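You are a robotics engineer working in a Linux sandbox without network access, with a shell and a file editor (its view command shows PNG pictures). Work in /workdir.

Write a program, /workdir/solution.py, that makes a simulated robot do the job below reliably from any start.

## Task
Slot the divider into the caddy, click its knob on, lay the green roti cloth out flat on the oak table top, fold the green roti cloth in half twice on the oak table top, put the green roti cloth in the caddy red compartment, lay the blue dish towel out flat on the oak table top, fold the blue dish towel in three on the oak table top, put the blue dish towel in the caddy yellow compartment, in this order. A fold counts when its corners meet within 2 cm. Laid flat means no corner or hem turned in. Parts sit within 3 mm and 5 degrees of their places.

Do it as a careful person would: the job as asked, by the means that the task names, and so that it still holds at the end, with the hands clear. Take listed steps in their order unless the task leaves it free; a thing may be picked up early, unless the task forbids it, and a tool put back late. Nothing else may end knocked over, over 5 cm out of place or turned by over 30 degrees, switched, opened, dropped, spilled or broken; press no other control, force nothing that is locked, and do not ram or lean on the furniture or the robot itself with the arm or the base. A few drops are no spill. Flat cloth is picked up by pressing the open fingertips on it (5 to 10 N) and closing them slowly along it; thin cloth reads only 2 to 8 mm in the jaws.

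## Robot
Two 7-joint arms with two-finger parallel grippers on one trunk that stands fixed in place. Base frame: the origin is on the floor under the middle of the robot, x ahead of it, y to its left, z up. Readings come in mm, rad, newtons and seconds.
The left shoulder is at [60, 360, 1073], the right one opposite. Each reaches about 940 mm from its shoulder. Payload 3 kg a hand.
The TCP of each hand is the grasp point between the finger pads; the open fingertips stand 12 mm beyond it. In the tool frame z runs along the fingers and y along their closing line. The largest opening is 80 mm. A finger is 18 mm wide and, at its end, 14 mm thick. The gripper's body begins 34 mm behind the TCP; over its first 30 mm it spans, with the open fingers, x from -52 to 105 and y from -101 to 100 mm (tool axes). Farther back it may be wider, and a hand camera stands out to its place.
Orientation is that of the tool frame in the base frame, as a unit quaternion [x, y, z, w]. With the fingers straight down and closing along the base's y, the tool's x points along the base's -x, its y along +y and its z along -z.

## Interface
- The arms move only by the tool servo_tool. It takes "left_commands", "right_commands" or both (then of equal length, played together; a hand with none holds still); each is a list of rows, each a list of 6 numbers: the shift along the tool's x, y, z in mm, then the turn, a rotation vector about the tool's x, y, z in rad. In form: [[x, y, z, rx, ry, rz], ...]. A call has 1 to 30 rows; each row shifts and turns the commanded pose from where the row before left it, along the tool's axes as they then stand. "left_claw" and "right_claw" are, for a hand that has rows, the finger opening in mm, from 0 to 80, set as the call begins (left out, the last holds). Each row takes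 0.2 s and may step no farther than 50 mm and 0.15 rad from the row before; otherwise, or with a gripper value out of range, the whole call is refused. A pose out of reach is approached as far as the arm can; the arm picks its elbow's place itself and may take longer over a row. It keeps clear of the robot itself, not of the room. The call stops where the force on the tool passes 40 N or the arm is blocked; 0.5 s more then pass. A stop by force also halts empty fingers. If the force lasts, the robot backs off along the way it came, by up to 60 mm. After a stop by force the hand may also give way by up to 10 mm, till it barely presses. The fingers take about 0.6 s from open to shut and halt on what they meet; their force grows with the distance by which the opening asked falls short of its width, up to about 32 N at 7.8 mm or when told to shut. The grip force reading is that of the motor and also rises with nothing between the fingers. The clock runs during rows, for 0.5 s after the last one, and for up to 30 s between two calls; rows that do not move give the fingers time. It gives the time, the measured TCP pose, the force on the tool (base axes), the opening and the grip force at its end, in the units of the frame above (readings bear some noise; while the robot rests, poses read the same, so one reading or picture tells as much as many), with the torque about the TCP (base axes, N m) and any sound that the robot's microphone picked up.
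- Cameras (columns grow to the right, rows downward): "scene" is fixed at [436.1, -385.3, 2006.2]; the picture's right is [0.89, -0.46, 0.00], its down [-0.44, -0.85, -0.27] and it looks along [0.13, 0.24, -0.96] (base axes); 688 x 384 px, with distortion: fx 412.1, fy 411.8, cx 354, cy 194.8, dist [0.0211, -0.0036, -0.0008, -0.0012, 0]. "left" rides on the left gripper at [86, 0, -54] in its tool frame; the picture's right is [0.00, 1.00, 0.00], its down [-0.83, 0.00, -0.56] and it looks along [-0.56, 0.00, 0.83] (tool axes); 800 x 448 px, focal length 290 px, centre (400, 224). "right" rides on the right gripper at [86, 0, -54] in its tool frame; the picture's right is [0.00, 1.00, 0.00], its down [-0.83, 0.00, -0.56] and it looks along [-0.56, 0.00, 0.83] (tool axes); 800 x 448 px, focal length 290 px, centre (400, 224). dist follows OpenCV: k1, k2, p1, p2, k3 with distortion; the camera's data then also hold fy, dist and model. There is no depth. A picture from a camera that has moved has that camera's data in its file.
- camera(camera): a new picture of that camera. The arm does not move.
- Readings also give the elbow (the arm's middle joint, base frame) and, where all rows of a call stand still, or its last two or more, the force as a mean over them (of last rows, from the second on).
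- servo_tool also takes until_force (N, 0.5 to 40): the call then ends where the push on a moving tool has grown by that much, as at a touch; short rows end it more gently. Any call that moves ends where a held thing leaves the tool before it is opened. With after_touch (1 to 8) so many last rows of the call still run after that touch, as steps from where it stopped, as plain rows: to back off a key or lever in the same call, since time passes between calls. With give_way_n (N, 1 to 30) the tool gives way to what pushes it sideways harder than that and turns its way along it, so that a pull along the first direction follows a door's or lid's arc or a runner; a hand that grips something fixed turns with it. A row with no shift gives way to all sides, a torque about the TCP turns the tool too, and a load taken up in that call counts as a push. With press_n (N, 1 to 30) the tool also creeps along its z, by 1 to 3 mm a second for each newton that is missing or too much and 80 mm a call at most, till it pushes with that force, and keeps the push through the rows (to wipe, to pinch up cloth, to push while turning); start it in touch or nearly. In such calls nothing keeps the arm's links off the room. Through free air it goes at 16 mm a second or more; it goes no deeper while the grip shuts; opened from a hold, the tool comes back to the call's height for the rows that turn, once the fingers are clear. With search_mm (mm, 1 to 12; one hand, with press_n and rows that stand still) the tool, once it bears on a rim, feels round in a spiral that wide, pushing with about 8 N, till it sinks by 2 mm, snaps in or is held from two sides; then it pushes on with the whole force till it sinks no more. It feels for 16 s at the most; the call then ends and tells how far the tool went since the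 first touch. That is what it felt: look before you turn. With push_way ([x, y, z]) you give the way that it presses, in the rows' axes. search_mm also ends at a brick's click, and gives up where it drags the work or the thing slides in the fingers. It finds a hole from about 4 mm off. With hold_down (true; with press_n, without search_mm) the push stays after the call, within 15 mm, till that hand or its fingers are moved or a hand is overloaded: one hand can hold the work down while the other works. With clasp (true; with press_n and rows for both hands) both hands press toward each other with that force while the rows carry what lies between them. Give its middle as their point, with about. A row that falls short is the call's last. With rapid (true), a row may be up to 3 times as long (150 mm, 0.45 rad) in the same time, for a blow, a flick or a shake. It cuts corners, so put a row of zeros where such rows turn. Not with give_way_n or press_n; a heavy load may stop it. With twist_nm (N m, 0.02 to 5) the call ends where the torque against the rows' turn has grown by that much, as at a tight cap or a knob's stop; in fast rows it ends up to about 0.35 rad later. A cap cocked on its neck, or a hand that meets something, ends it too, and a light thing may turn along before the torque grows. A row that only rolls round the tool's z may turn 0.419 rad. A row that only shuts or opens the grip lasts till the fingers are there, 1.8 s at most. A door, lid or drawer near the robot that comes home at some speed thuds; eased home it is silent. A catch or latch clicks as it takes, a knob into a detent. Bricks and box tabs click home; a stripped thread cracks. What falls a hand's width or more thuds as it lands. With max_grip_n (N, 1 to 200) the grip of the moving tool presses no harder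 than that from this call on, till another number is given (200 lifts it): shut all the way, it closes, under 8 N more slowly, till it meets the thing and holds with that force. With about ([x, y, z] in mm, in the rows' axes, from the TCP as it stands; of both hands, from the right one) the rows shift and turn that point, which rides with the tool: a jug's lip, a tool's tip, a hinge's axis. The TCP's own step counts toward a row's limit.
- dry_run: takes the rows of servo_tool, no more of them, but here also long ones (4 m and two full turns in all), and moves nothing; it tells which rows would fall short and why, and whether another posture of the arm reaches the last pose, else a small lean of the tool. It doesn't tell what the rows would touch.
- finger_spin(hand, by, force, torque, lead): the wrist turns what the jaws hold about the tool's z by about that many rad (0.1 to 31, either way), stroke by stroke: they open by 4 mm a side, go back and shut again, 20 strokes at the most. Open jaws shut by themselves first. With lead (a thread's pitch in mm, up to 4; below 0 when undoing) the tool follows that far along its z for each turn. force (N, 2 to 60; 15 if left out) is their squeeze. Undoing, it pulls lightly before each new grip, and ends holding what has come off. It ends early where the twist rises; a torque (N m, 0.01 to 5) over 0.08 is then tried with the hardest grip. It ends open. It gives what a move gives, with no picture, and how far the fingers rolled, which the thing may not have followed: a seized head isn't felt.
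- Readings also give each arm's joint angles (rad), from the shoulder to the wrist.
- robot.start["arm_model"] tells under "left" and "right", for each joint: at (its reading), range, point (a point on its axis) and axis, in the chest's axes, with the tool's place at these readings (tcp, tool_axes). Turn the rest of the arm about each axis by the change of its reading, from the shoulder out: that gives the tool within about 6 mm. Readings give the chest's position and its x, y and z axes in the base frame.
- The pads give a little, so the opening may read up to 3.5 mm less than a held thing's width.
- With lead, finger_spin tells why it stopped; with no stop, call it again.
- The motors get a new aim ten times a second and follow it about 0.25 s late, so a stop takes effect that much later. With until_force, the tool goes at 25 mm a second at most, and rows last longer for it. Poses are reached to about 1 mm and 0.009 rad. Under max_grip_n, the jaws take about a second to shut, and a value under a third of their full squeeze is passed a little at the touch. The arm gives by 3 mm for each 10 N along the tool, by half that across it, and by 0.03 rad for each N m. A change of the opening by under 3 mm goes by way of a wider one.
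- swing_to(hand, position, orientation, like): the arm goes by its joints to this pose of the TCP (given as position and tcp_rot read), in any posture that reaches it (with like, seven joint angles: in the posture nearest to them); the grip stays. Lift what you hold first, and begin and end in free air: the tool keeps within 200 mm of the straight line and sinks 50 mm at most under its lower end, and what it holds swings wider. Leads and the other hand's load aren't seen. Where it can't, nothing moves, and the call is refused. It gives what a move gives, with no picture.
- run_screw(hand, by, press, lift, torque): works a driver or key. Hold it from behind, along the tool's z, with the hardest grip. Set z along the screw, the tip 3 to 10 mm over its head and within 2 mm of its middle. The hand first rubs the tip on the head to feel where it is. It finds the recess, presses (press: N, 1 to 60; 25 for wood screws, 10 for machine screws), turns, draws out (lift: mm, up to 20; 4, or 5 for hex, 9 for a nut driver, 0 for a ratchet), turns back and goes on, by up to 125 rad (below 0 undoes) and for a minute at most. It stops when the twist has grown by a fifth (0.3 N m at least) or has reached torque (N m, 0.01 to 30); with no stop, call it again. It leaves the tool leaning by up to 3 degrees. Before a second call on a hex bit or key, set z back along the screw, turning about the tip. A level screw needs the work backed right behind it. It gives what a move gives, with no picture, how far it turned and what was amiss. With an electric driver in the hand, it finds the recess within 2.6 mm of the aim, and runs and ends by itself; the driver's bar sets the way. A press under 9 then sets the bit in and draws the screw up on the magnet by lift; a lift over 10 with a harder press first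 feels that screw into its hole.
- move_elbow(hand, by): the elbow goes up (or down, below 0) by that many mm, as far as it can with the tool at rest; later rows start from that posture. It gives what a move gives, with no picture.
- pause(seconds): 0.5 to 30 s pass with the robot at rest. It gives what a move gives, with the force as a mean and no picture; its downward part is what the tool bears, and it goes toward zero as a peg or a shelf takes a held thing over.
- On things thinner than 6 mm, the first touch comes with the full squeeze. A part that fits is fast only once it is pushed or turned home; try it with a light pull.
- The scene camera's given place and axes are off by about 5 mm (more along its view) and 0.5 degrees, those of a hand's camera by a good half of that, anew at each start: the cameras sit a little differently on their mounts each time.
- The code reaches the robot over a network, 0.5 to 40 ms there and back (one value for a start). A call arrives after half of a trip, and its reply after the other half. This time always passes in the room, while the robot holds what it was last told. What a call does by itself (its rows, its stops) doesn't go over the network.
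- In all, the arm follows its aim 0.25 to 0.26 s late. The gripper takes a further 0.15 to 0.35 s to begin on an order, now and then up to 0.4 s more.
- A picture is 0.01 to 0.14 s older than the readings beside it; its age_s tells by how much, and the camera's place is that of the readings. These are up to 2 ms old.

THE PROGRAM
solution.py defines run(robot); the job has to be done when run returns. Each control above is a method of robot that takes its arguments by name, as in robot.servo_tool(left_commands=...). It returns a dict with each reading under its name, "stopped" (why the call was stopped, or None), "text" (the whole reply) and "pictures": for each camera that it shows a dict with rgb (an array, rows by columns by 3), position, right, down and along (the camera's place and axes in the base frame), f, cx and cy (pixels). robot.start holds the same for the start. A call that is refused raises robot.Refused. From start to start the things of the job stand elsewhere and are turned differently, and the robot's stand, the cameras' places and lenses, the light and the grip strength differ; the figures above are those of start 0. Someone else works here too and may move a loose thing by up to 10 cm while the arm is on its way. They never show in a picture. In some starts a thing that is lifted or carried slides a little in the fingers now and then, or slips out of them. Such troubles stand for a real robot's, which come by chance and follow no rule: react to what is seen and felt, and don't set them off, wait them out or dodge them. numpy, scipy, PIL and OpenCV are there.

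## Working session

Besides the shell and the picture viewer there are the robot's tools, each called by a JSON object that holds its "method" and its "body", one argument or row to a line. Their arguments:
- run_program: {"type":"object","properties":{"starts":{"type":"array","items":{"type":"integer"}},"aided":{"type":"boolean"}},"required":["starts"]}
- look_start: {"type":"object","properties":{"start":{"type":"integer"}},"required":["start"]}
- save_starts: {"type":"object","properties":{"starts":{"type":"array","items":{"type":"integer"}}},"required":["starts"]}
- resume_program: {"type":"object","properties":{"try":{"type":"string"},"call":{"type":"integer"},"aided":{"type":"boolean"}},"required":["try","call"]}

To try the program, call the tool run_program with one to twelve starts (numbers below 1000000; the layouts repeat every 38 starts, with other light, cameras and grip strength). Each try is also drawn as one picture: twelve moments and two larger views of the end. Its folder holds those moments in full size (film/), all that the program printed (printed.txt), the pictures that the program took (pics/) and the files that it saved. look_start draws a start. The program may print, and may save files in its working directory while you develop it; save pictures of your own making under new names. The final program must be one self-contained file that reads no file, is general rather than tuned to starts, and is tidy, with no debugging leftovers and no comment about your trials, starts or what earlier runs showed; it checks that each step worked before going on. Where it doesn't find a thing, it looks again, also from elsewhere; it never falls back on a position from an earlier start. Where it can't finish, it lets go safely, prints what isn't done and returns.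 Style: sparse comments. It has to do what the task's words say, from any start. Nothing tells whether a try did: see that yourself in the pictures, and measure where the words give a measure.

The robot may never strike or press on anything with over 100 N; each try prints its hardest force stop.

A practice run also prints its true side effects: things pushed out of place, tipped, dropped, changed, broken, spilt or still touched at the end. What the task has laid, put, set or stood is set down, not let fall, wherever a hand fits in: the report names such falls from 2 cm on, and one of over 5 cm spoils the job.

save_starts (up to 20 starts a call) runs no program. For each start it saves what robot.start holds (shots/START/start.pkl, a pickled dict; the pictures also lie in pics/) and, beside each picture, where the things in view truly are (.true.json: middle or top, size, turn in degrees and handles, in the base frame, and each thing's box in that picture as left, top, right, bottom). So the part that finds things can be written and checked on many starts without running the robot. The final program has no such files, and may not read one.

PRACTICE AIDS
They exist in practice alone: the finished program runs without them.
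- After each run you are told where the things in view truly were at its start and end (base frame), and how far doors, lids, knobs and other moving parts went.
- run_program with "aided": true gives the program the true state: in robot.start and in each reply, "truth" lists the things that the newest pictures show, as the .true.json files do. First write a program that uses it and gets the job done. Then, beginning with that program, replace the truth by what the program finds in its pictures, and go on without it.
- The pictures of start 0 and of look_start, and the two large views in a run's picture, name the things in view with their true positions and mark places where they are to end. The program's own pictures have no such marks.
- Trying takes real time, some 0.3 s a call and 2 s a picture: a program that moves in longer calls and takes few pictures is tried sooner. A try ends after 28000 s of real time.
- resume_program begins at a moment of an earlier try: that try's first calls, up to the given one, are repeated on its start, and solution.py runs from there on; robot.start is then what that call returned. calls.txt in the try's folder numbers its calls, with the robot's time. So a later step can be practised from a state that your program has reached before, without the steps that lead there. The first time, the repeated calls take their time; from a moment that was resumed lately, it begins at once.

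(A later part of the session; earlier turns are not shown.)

View /workdir/view/sc0.png

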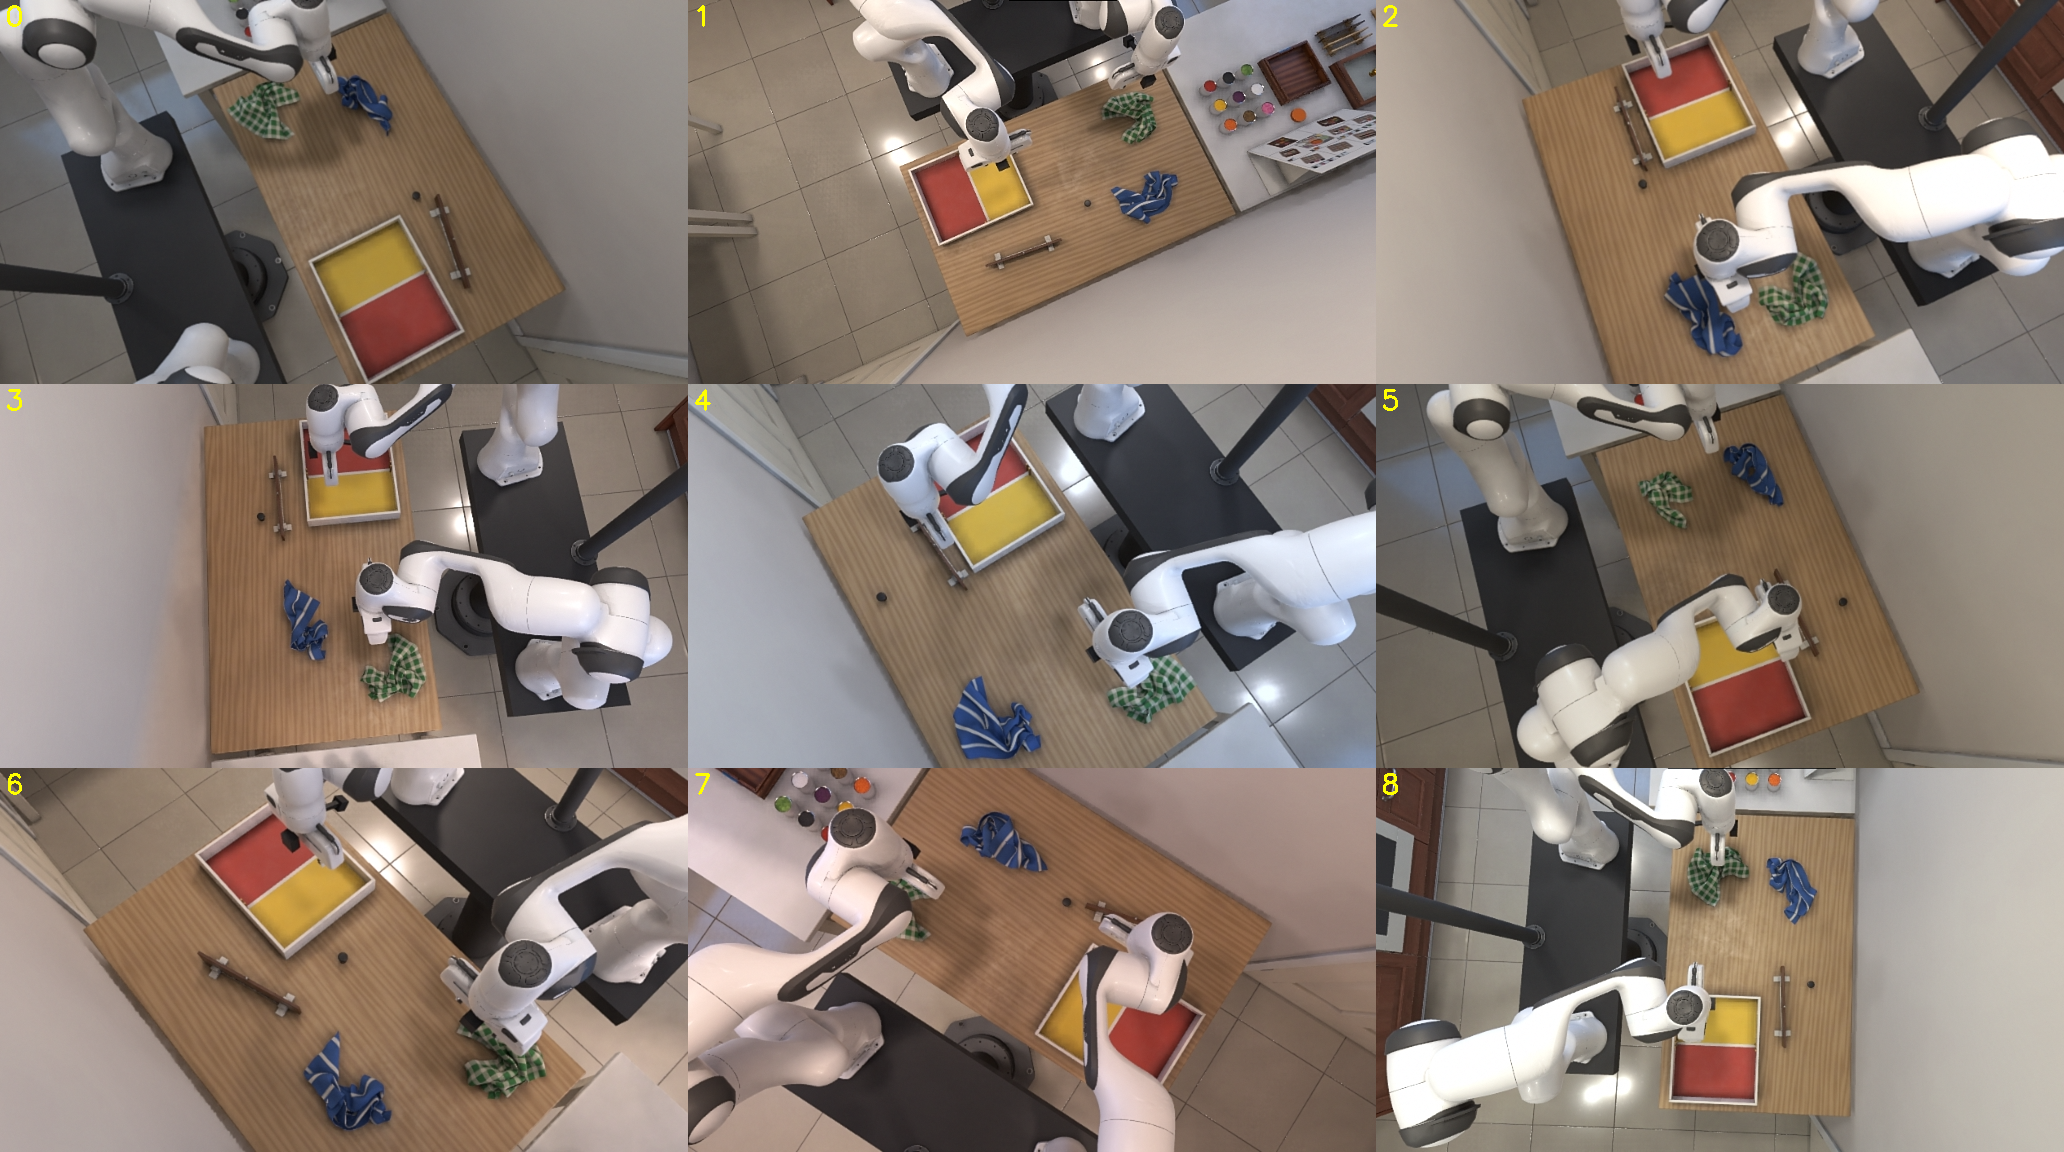

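View /workdir/view/sc2.png

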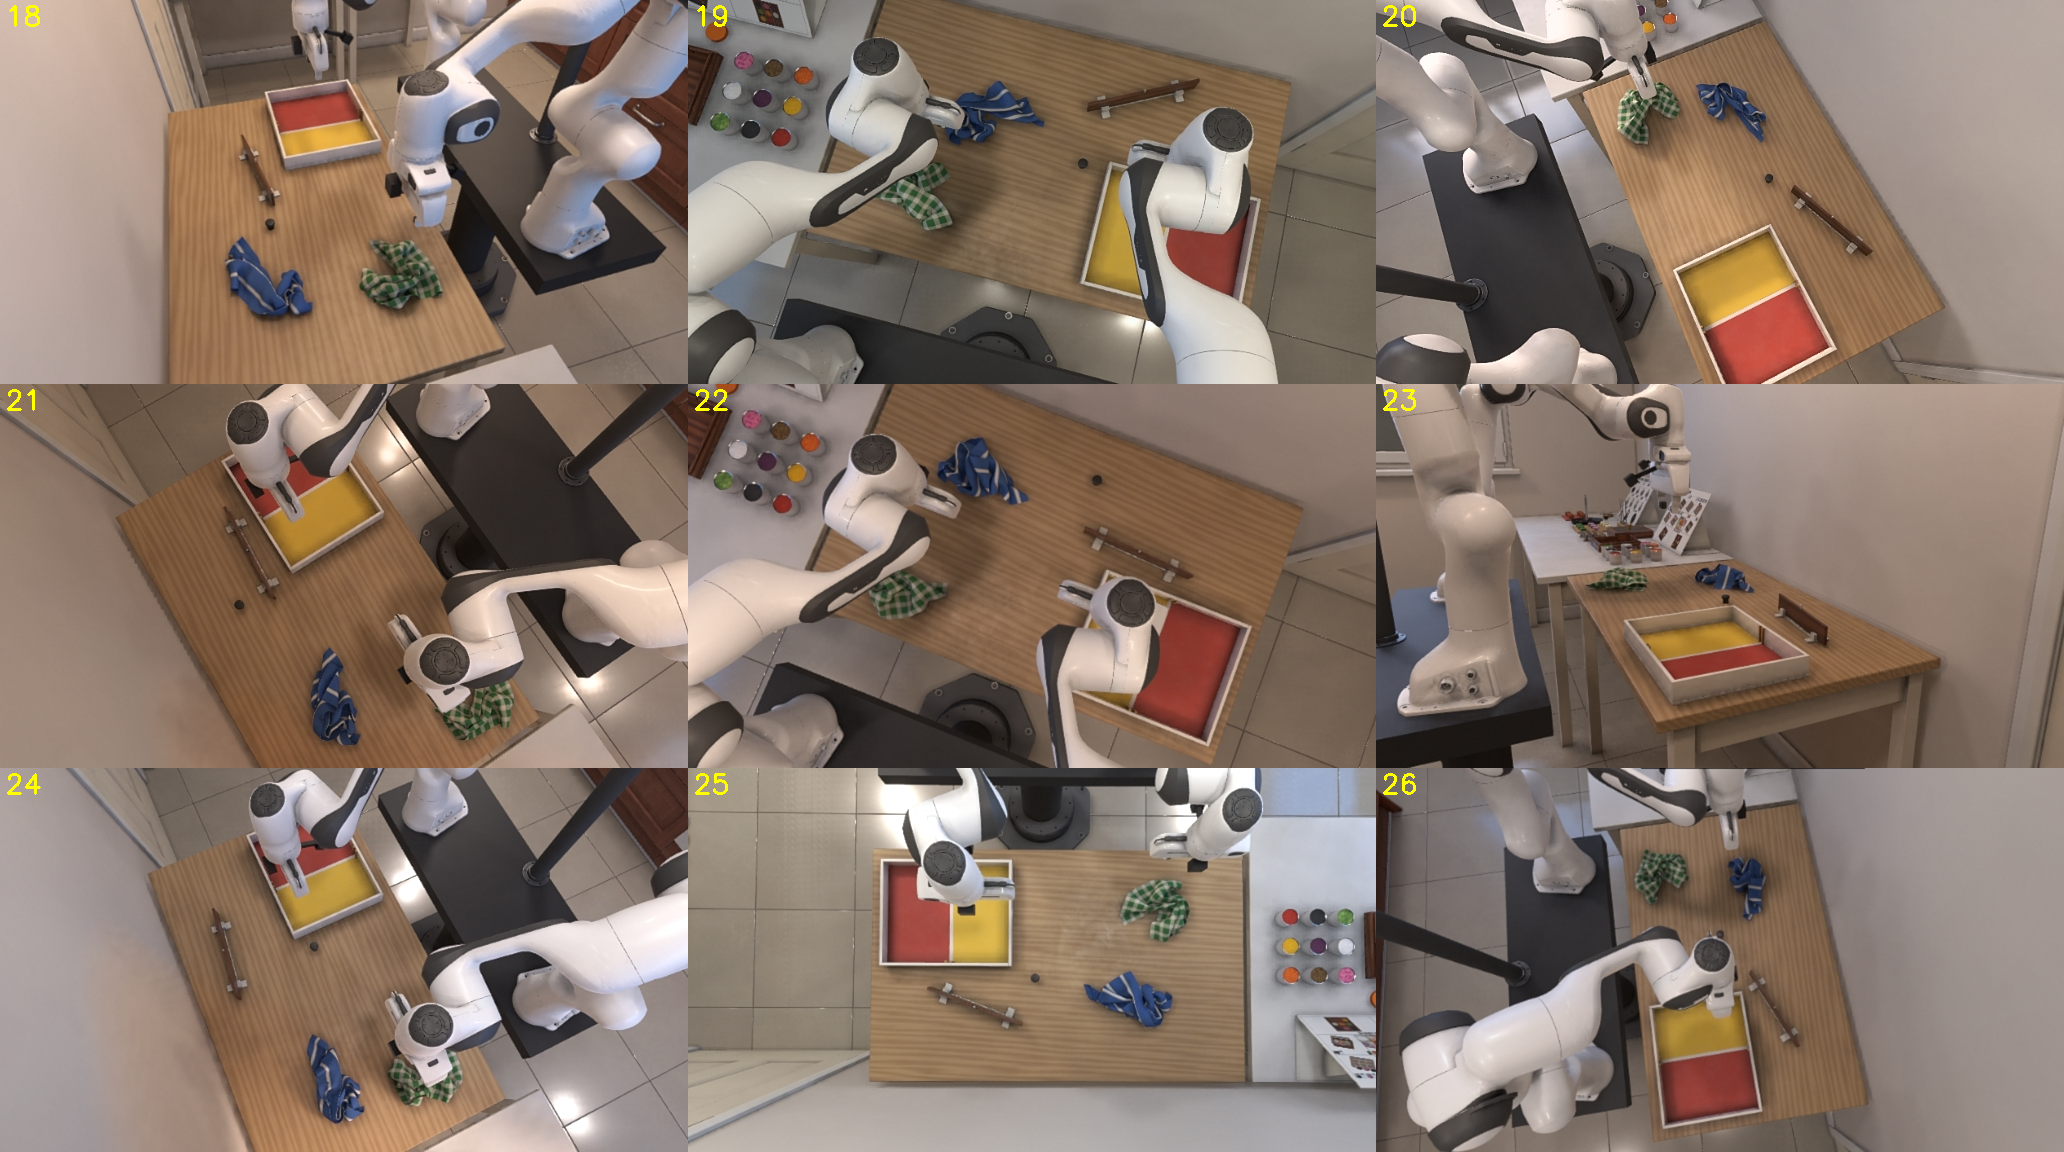

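```bash
cd /workdir
cat > dev/x_base.py <<'E'
import math
import time
import numpy as np
import cv2
from scipy.spatial.transform import Rotation as Rot

DOWN = np.diag([-1.0, 1.0, -1.0])
UP = np.array([0.0, 0.0, 1.0])
CAM_AT = np.array([86.0, 0.0, -54.0])


def vec(*a):
    return np.array(a, float)


def unit(v):
    v = np.asarray(v, float)
    return v / (np.linalg.norm(v) + 1e-12)


def turn(axis, angle):
    return Rot.from_rotvec(unit(axis) * angle).as_matrix()


def tool(yaw=0.0, lean=0.0, toward=None):
    R = turn(UP, yaw) @ DOWN
    if lean:
        t = yaw if toward is None else toward
        R = turn(vec(math.sin(t), -math.cos(t), 0), lean) @ R
    return R


class Bot:
    def __init__(self, robot):
        self.r = robot
        self.cmd = {}
        self.note(robot.start)
        for h in ('left', 'right'):
            self.cmd[h] = self.pose(h)

    def note(self, rep):
        self.last = rep
        if 'left_position' in rep:
            self.st = rep
        return rep

    def pose(self, h):
        return np.array(self.st[h + '_position'], float), Rot.from_quat(self.st[h + '_tcp_rot']).as_matrix()

    def rows(self, h, path):
        p, R = self.cmd[h]
        out = []
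        for q, S in path:
            out.append([float(v) for v in np.r_[R.T @ (q - p), Rot.from_matrix(R.T @ S).as_rotvec()]])
            p, R = q, S
        return out

    def line(self, a, b, step=45, ang=0.14, n=None):
        w = Rot.from_matrix(a[1].T @ b[1]).as_rotvec()
        n = n or max(1, math.ceil(max(np.linalg.norm(b[0] - a[0]) / step, np.linalg.norm(w) / ang)))
        return [(a[0] + (b[0] - a[0]) * k / n, a[1] @ Rot.from_rotvec(w * k / n).as_matrix()) for k in range(1, n + 1)]

    def play(self, paths, claws=None, **kw):
        n = max(len(p) for p in paths.values())
        paths = {h: p + [p[-1]] * (n - len(p)) for h, p in paths.items()}
        for k in range(0, n, 30):
            args = dict(kw)
            for h, p in paths.items():
                args[h + '_commands'] = self.rows(h, p[k:k + 30])
                if claws and claws.get(h) is not None and k == 0:
                    args[h + '_claw'] = claws[h]
            rep = self.note(self.r.servo_tool(**args))
            for h, p in paths.items():
                self.cmd[h] = p[k:k + 30][-1]
                if rep['stopped'] or kw or np.linalg.norm(self.cmd[h][0] - self.pose(h)[0]) > 4:
                    self.cmd[h] = self.pose(h)
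            if rep['stopped']:
                break
        return rep

    def go(self, h, p, R=None, claw=None, step=45, **kw):
        R = self.cmd[h][1] if R is None else R
        return self.play({h: self.line(self.cmd[h], (np.array(p, float), R), step)}, {h: claw}, **kw)

    def pic(self, c):
        return self.r.camera(camera=c)['pictures'][c]

    def truth(self, rep=None):
        return {t['name']: t for t in (rep or self.r.start)['truth']}
E
cat > dev/x1.py <<'E'

def run(robot):
    b = Bot(robot)
    print(type(robot.start['truth']), str(robot.start['truth'])[:1500])
    print([a for a in dir(robot) if not a.startswith('__')])
    t0 = time.time()
    r = b.go('right', [500, -400, 950], tool(0))
    print(r['text'], list(r.keys()), list(r['pictures'].keys()), time.time() - t0)
    print(b.cmd['right'])
    b.pic('right')
    print(time.time() - t0)
    for p, R in [([740, -328, 830], tool(0)), ([740, -150, 790], tool(0)), ([620, -370, 800], tool(0)), ([440, -370, 830], tool(0, -0.5)), ([770, -330, 830], tool(1.3, -0.3))]:
        b.go('right', b.cmd['right'][0] * vec(1, 1, 0) + vec(0, 0, 860))
        b.go('right', vec(p[0], p[1], 860), R)
        r = b.go('right', p, R)
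        print(r['stopped'], b.pose('right')[0], time.time() - t0, r['clock'])
        rep = robot.camera(camera='right')
        print(rep['text'][:300], list(rep.keys()))
E
cat dev/x_base.py dev/x1.py > solution.py
```

```text
(no output)
```

{"method": "run_program", "body": {
  "starts": [0],
  "aided": true
}}

```text
start 0: the program ran to its end; ended at 22 s after 22 calls; force stops 0; side effects: none; picture: runs/004_start0/film.png
truly, at the start (base frame, mm): caddy divider middle [790.0, -328.0, 767.0], turned -12.0 degrees; divider knob middle [767.0, -152.0, 742.0], turned -93.0 degrees; green roti cloth middle [480.0, 359.0, 746.0]; oak table top top [680.0, -50.0, 730.0], turned -90.0 degrees; caddy red compartment top [530.0, -467.0, 736.0], turned -90.0 degrees; blue dish towel middle [772.0, 228.0, 751.0]; caddy yellow compartment top [530.0, -280.0, 736.0], turned -90.0 degrees; linen caddy middle [530.0, -378.0, 755.0], turned -90.0 degrees
truly, at the end (base frame, mm): caddy divider middle [790.0, -328.0, 767.0], turned -12.0 degrees; divider knob middle [767.0, -152.0, 742.0], turned -93.0 degrees; green roti cloth middle [480.0, 359.0, 746.0]; oak table top top [680.0, -50.0, 730.0], turned -90.0 degrees; caddy red compartment top [530.0, -467.0, 736.0], turned -90.0 degrees; blue dish towel middle [772.0, 228.0, 751.0]; caddy yellow compartment top [530.0, -280.0, 736.0], turned -90.0 degrees; divider holder middle [790.0, -328.0, 741.0], turned -102.0 degrees; linen caddy middle [530.0, -378.0, 755.0], turned -90.0 degrees
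'top': [680.0, -50.0, 730.0], 'size': [1100.0, 680.0], 'yaw': -90.0}, {'name': 'caddy red compartment', 'top': [530.0, -467.0, 736.0], 'size': [185.0, 294.0], 'yaw': -90.0}, {'name': 'blue dish towel', 'centre': [772.0, 228.0, 751.0], 'corners': [[700.0, 330.0, 741.0], [783.0, 72.0, 738.0], [839.0, 142.0, 740.0], [730.0, 340.0, 755.0]], 'top_z': 793.0}, {'name': 'caddy yellow compartment', 'top': [530.0, -280.0, 736.0], 'size': [169.0, 294.0], 'yaw': -90.0}, {'name': 'linen caddy', 'centre': [530.0, -378.0, 755.0], 'size': [380.0, 310.0, 50.0], 'yaw': -90.0, 'tilt': 0, 'foot_top_z': [730.0, 780.0]}]
['Refused', '_answer', '_n', 'start']
clock: 2.2
left_position: [631.7, 234.0, 1006.2]
left_tcp_rot: [0.0, 1.0, 0.0, 0.0]
left_ft_force: [-0.6, -0.1, -0.6]
left_moment: [0.03, 0.0, -0.02]
left_width: 79.9
left_grip_force: 0.1
left_joint angles: [0.136, 0.178, 0.084, 2.014, -0.017, 0.949, 0.23]
left_elbow: [193.2, 335.3, 1368.5]
right_position: [498.3, -399.3, 949.7]
right_tcp_rot: [0.001, 1.0, -0.002, -0.001]
right_ft_force: [0.1, 0.2, 0.1]
right_moment: [0.03, -0.03, 0.02]
right_width: 80.0
right_grip_force: 0.0
right_joint angles: [-0.361, -0.133, 0.278, 2.567, 0.051, 0.703, -0.124]
right_elbow: [99.8, -350.5, 1397.9]
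right joints allow a turn about the tool's z of: [2.269, -3.491]
chest position: [-0.0, -0.0, 1073.1]
chest axes: [[1.0, 0.0, 0.0001], [0.0, 1.0, 0.0001], [-0.0001, -0.0001, 1.0]] ['stopped', 'text', 'clock', 'left_position', 'left_tcp_rot', 'left_ft_force', 'left_moment', 'left_width', 'left_grip_force', 'left_joint angles', 'left_elbow', 'right_position', 'right_tcp_rot', 'right_ft_force', 'right_moment', 'right_width', 'right_grip_force', 'right_joint angles', 'right_elbow', "right joints allow a turn about the tool's z of", 'chest position', 'chest axes', 'truth', 'pictures'] [] 3.972907066345215
(array([ 500., -400.,  950.]), array([[-1.,  0.,  0.],
       [ 0.,  1.,  0.],
       [ 0.,  0., -1.]]))
5.41498327255249
None [ 738.9 -329.2  829.8] 14.03233790397644 6.7
taken ['stopped', 'text', 'taken', 'truth', 'pictures']
None [ 740.1 -150.1  791.8] 22.196004390716553 10.5
taken ['stopped', 'text', 'taken', 'truth', 'pictures']
None [ 620.2 -370.6  800.8] 31.14759111404419 14.3
taken ['stopped', 'text', 'taken', 'truth', 'pictures']
None [ 441.4 -369.3  829.8] 38.33788228034973 17.3
taken ['stopped', 'text', 'taken', 'truth', 'pictures']
None [ 771.1 -331.2  831.2] 47.60276246070862 21.5
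taken ['stopped', 'text', 'taken', 'truth', 'pictures']
```

```bash
cd /workdir; ls -R runs/004_start0 | head -50; cat runs/004_start0/calls.txt | cut -c1-200 | head -8; cat > dev/mos.py <<'E'
import sys, cv2, numpy as np
# usage: mos.py out cols scale files...
out, cols, sc = sys.argv[1], int(sys.argv[2]), float(sys.argv[3])
ims=[]
for f in sys.argv[4:]:
    crop=None
    if '@' in f: f,c=f.split('@'); crop=list(map(int,c.split(',')))
    im=cv2.imread(f)
    if crop: im=im[crop[1]:crop[3],crop[0]:crop[2]]
    im=cv2.resize(im,None,fx=sc,fy=sc,interpolation=cv2.INTER_AREA if sc<1 else cv2.INTER_CUBIC)
    cv2.putText(im,f.split('/')[-1][:-4],(3,12),0,0.4,(0,255,255),1)
    ims.append(im)
H=max(i.shape[0] for i in ims);W=max(i.shape[1] for i in ims)
ims=[cv2.copyMakeBorder(i,0,H-i.shape[0],0,W-i.shape[1],0) for i in ims]
while len(ims)%cols: ims.append(ims[0]*0)
cv2.imwrite(out,np.vstack([np.hstack(ims[k:k+cols]) for k in range(0,len(ims),cols)]))
E
python3 dev/mos.py view/a.png 2 1 $(ls runs/004_start0/pics/*right.png | tail -6)
```

```text
runs/004_start0:
calls.txt
film
film.png
pics
printed.txt
solution.py

runs/004_start0/film:
00_0s.png
01_0s.png
02_6s.png
03_6s.png
04_6s.png
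05_12s.png
06_12s.png
07_17s.png
08_17s.png
09_17s.png
10_22s.png
11_22s.png

runs/004_start0/pics:
000_left.json
000_left.png
000_right.json
000_right.png
000_scene.json
000_scene.png
002_right.json
002_right.png
007_right.json
007_right.png
011_right.json
011_right.png
016_right.json
016_right.png
021_right.json
021_right.png
025_right.json
025_right.png
1 2.2 s servo_tool
2 2.2 s camera
3 3.3 s servo_tool
4 5.8 s servo_tool
5 6.7 s servo_tool
6 6.7 s camera
7 8.2 s servo_tool
8 9.6 s servo_tool
```

View /workdir/view/a.png

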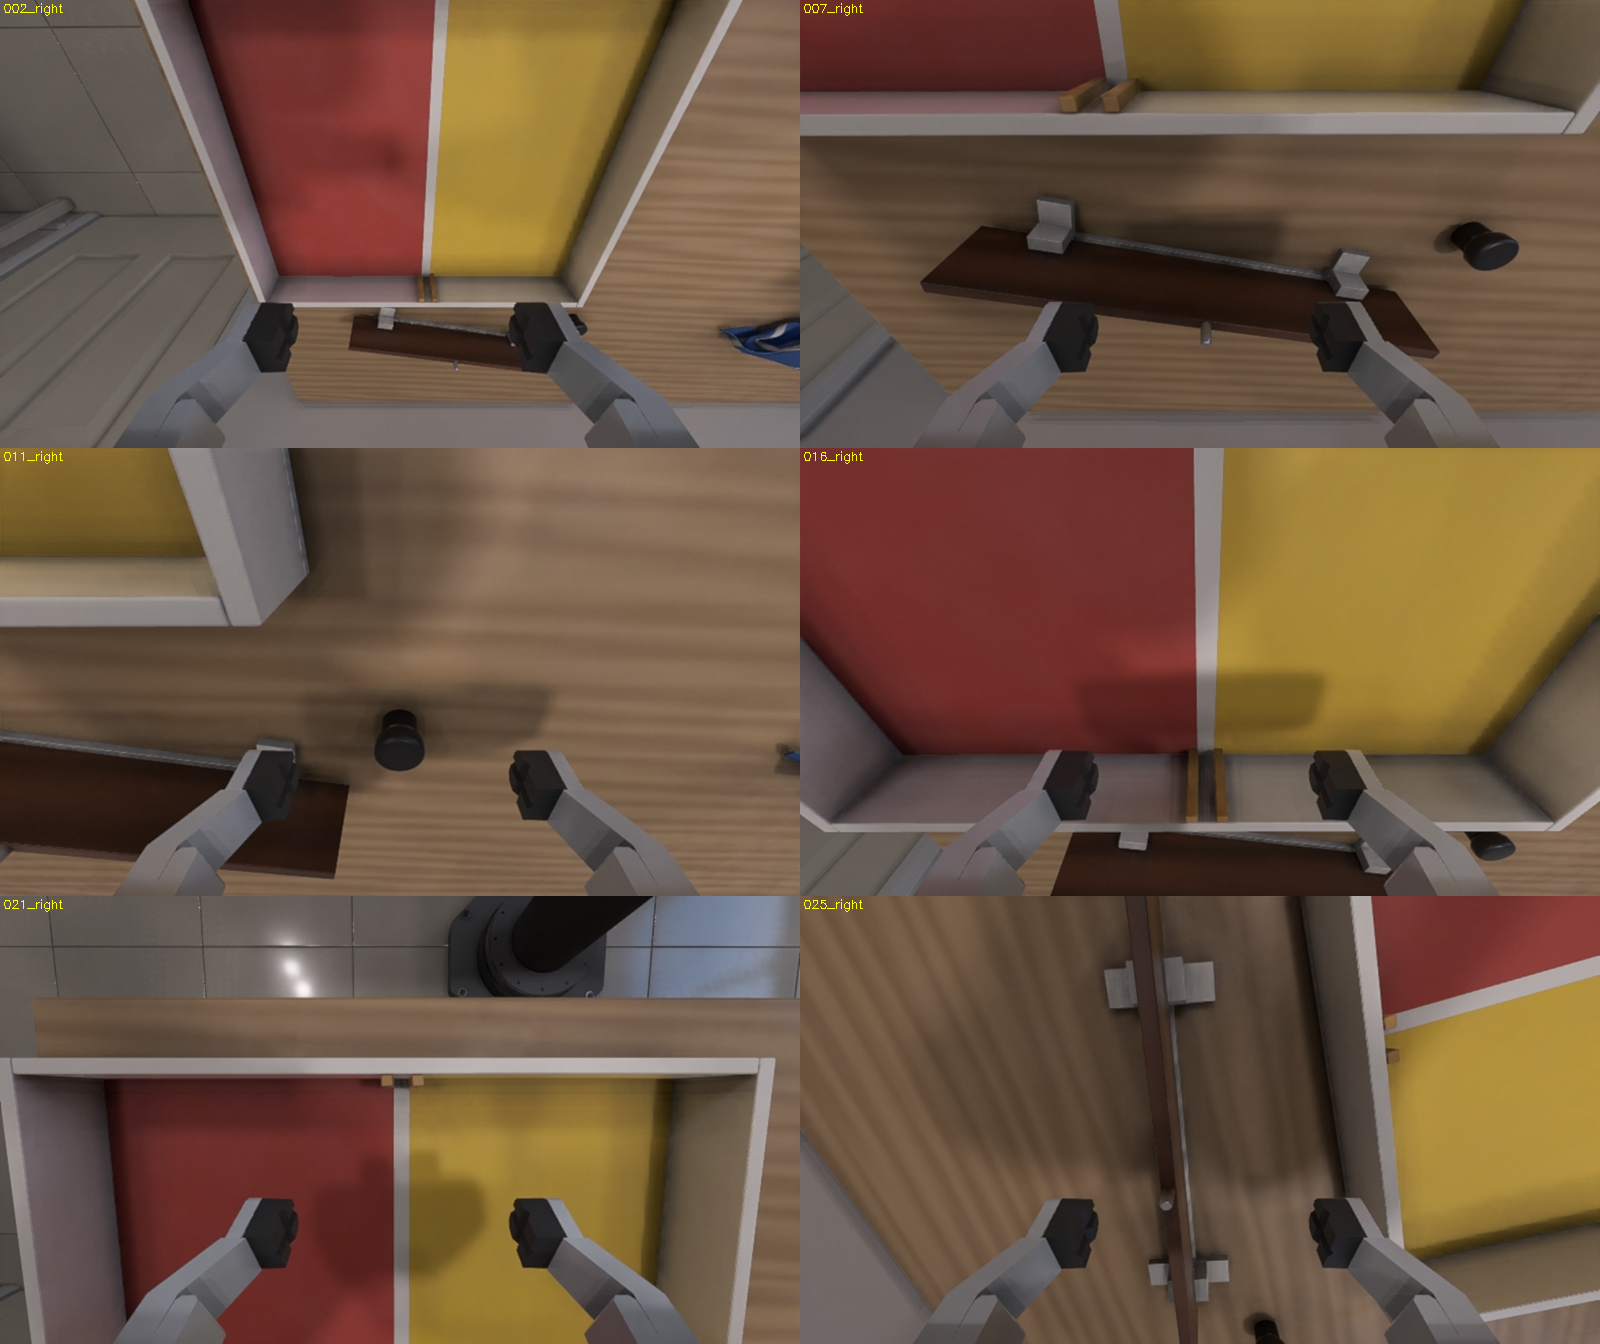

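```bash
cd /workdir
cat > dev/x2.py <<'E'

def show(b, r, tag, h):
    T = b.truth(r)
    print(tag, r['stopped'], 'clock', r['clock'], 'p', r[h + '_position'], 'F', r[h + '_ft_force'], 'w', r[h + '_width'], 'g', r[h + '_grip_force'], 'real %.0f' % (time.time() - T0))


def cl(robot, cam):
    rep = robot.camera(camera=cam)
    for t in rep['truth']:
        if 'corners' in t:
            print('   ', cam, t)
    return {t['name']: t for t in rep['truth']}


def run(robot):
    global T0
    T0 = time.time()
    b = Bot(robot)
    b.go('left', [790, 228, 900], tool(0, -0.2))
    cl(robot, 'left')
    b.go('left', [440, 340, 900], tool(0, -0.5))
    T = cl(robot, 'left')
    c = np.array(T['green roti cloth']['corners'][2])
    mid = np.array(T['green roti cloth']['centre'])
    p = c + unit((mid - c) * vec(1, 1, 0)) * 15
    r = b.go('left', [p[0], p[1], 790], tool(0), claw=40)
    cl(robot, 'left')
    r = b.go('left', [p[0], p[1], 735], until_force=5)
    show(b, r, 'touch', 'left')
    print(r['text'])
    cl(robot, 'left')
    r = b.note(robot.servo_tool(left_commands=[[0] * 6] * 8, left_claw=0, press_n=7))
    b.cmd['left'] = b.pose('left')
    show(b, r, 'pinch', 'left')
    print(r['text'])
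    cl(robot, 'left')
    r = b.go('left', [p[0], p[1], 800])
    show(b, r, 'lift', 'left')
    cl(robot, 'left')
    r = b.go('left', [550, 150, 1200])
    show(b, r, 'lift', 'left')
    cl(robot, 'scene')
    b.go('right', [450, -400, 1050], tool(0))
    r = b.go('right', [520, -100, 1000], tool(1.57, 0.97))
    show(b, r, 'view', 'right')
    cl(robot, 'right')
    for k in range(3):
        b.go('left', [550, 150, 1200], tool(-0.8 * (k + 1) + 0))
        cl(robot, 'right')
E
cat dev/x_base.py dev/x2.py > solution.py
```

```text
(no output)
```

{"method": "run_program", "body": {
  "starts": [0],
  "aided": true
}}

```text
start 0: the program ran to its end; ended at 26 s after 23 calls; force stops 0; side effects: roti cloth is still touched; picture: runs/005_start0/film.png
truly, at the start (base frame, mm): caddy divider middle [790.0, -328.0, 767.0], turned -12.0 degrees; divider knob middle [767.0, -152.0, 742.0], turned -93.0 degrees; green roti cloth middle [480.0, 359.0, 746.0]; oak table top top [680.0, -50.0, 730.0], turned -90.0 degrees; caddy red compartment top [530.0, -467.0, 736.0], turned -90.0 degrees; blue dish towel middle [772.0, 228.0, 751.0]; caddy yellow compartment top [530.0, -280.0, 736.0], turned -90.0 degrees; linen caddy middle [530.0, -378.0, 755.0], turned -90.0 degrees
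truly, at the end (base frame, mm): caddy divider middle [790.0, -328.0, 767.0], turned -12.0 degrees; divider knob middle [767.0, -152.0, 742.0], turned -93.0 degrees; green roti cloth middle [569.0, 167.0, 1004.0]; caddy red compartment top [530.0, -467.0, 736.0], turned -90.0 degrees; blue dish towel middle [772.0, 228.0, 751.0]; linen caddy middle [530.0, -378.0, 755.0], turned -90.0 degrees; divider holder middle [790.0, -328.0, 741.0], turned -102.0 degrees
1 g 31.7 real 43
    left {'name': 'green roti cloth', 'centre': [483.0, 358.0, 747.0], 'corners': [[338.0, 409.0, 731.0], [461.0, 222.0, 745.0], [575.0, 326.0, 780.0], [528.0, 435.0, 742.0]], 'top_z': 790.0}
    left {'name': 'blue dish towel', 'centre': [772.0, 228.0, 751.0], 'corners': [[700.0, 330.0, 741.0], [783.0, 72.0, 738.0], [839.0, 142.0, 740.0], [730.0, 340.0, 755.0]], 'top_z': 793.0}
lift None clock 14.9 p [551.5, 150.7, 1202.0] F [0.3, 0.6, 0.1] w 1.1 g 32.0 real 54
    scene {'name': 'green roti cloth', 'centre': [513.0, 153.0, 1007.0], 'corners': [[445.0, 106.0, 913.0], [476.0, 72.0, 940.0], [599.0, 156.0, 927.0], [482.0, 236.0, 870.0]], 'top_z': 1191.0}
    scene {'name': 'blue dish towel', 'centre': [772.0, 228.0, 751.0], 'corners': [[700.0, 330.0, 741.0], [783.0, 72.0, 738.0], [839.0, 142.0, 740.0], [730.0, 340.0, 755.0]], 'top_z': 793.0}
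view None clock 20.2 p [520.7, -100.0, 999.8] F [-0.2, -0.8, -0.3] w 80.0 g 0.0 real 72
    right {'name': 'green roti cloth', 'centre': [529.0, 154.0, 1005.0], 'corners': [[466.0, 150.0, 879.0], [480.0, 84.0, 931.0], [601.0, 155.0, 929.0], [546.0, 226.0, 872.0]], 'top_z': 1191.0}
    right {'name': 'blue dish towel', 'centre': [772.0, 228.0, 751.0], 'corners': [[700.0, 330.0, 741.0], [783.0, 72.0, 738.0], [839.0, 142.0, 740.0], [730.0, 340.0, 755.0]], 'top_z': 793.0}
    right {'name': 'green roti cloth', 'centre': [534.0, 168.0, 1004.0], 'corners': [[467.0, 176.0, 889.0], [464.0, 119.0, 931.0], [604.0, 144.0, 927.0], [572.0, 230.0, 871.0]], 'top_z': 1190.0}
    right {'name': 'blue dish towel', 'centre': [772.0, 228.0, 751.0], 'corners': [[700.0, 330.0, 741.0], [783.0, 72.0, 738.0], [839.0, 142.0, 740.0], [730.0, 340.0, 755.0]], 'top_z': 793.0}
    right {'name': 'green roti cloth', 'centre': [555.0, 174.0, 1004.0], 'corners': [[488.0, 228.0, 930.0], [557.0, 104.0, 927.0], [624.0, 152.0, 871.0], [555.0, 237.0, 878.0]], 'top_z': 1190.0}
    right {'name': 'blue dish towel', 'centre': [772.0, 228.0, 751.0], 'corners': [[700.0, 330.0, 741.0], [783.0, 72.0, 738.0], [839.0, 142.0, 740.0], [730.0, 340.0, 755.0]], 'top_z': 793.0}
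    right {'name': 'green roti cloth', 'centre': [569.0, 167.0, 1004.0], 'corners': [[535.0, 245.0, 929.0], [536.0, 102.0, 927.0], [621.0, 117.0, 870.0], [599.0, 225.0, 878.0]], 'top_z': 1190.0}
    right {'name': 'blue dish towel', 'centre': [772.0, 228.0, 751.0], 'corners': [[700.0, 330.0, 741.0], [783.0, 72.0, 738.0], [839.0, 142.0, 740.0], [730.0, 340.0, 755.0]], 'top_z': 793.0}
```

```bash
cd /workdir; head -60 runs/005_start0/printed.txt | grep -v "blue dish" | cut -c1-220 | grep -v -E "^(right_|chest|left_joint|left_elbow)"; python3 dev/mos.py view/a.png 2 1 $(ls runs/005_start0/pics/*left.png | tail -6); python3 dev/mos.py view/b.png 4 1.3 $(ls runs/005_start0/pics/*right.png | tail -4 | sed 's/$/@250,0,550,448/')
```

```text
    left {'name': 'green roti cloth', 'centre': [480.0, 359.0, 746.0], 'corners': [[342.0, 411.0, 731.0], [449.0, 230.0, 749.0], [586.0, 332.0, 731.0], [523.0, 434.0, 744.0]], 'top_z': 780.0}
    left {'name': 'green roti cloth', 'centre': [480.0, 359.0, 746.0], 'corners': [[342.0, 411.0, 731.0], [449.0, 230.0, 749.0], [586.0, 332.0, 731.0], [523.0, 434.0, 744.0]], 'top_z': 780.0}
    left {'name': 'green roti cloth', 'centre': [480.0, 359.0, 746.0], 'corners': [[342.0, 411.0, 731.0], [449.0, 230.0, 749.0], [586.0, 332.0, 731.0], [523.0, 434.0, 744.0]], 'top_z': 780.0}
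touch stopped in row 2 (left hand): the force on the tool changed by as much as was asked; the commanded pose now lies on the row's line, as far along as the tool got clock 8.4 p [571.7, 334.8, 744.0] F [-0.2, -0.7, 1.2]
clock: 8.4
left_position: [571.7, 334.8, 744.0]
left_tcp_rot: [0.0, 1.0, 0.003, 0.0]
left_ft_force: [-0.2, -0.7, 1.2]
left_moment: [0.05, 0.01, 0.02]
left_width: 39.8
left_grip_force: 0.0
left joints allow a turn about the tool's z of: [4.538, -2.793]
stopped in row 2 (left hand): the force on the tool changed by as much as was asked; the commanded pose now lies on the row's line, as far along as the tool got
    left {'name': 'green roti cloth', 'centre': [481.0, 359.0, 744.0], 'corners': [[341.0, 411.0, 731.0], [449.0, 230.0, 749.0], [586.0, 326.0, 731.0], [525.0, 434.0, 742.0]], 'top_z': 777.0}
pinch None clock 11.3 p [572.1, 335.1, 743.9] F [-1.6, 0.1, 9.3] w 1.2 g 31.9 real 38
clock: 11.3
left_position: [572.1, 335.1, 743.9]
left_tcp_rot: [0.0, 1.0, 0.003, -0.001]
left_ft_force: [-1.6, 0.1, 9.3]
left_mean force: [-1.4, 0.45, 7.09]
left_moment: [0.08, 0.07, 0.0]
left_width: 1.2
left_grip_force: 31.9
left joints allow a turn about the tool's z of: [4.538, -2.793]
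    left {'name': 'green roti cloth', 'centre': [482.0, 357.0, 744.0], 'corners': [[338.0, 410.0, 731.0], [474.0, 217.0, 741.0], [584.0, 335.0, 730.0], [529.0, 432.0, 743.0]], 'top_z': 776.0}
lift None clock 12.3 p [569.2, 336.6, 796.3] F [0.3, -0.2, -0.3] w 1.1 g 31.7 real 43
    left {'name': 'green roti cloth', 'centre': [483.0, 358.0, 747.0], 'corners': [[338.0, 409.0, 731.0], [461.0, 222.0, 745.0], [575.0, 326.0, 780.0], [528.0, 435.0, 742.0]], 'top_z': 790.0}
lift None clock 14.9 p [551.5, 150.7, 1202.0] F [0.3, 0.6, 0.1] w 1.1 g 32.0 real 54
    scene {'name': 'green roti cloth', 'centre': [513.0, 153.0, 1007.0], 'corners': [[445.0, 106.0, 913.0], [476.0, 72.0, 940.0], [599.0, 156.0, 927.0], [482.0, 236.0, 870.0]], 'top_z': 1191.0}
```

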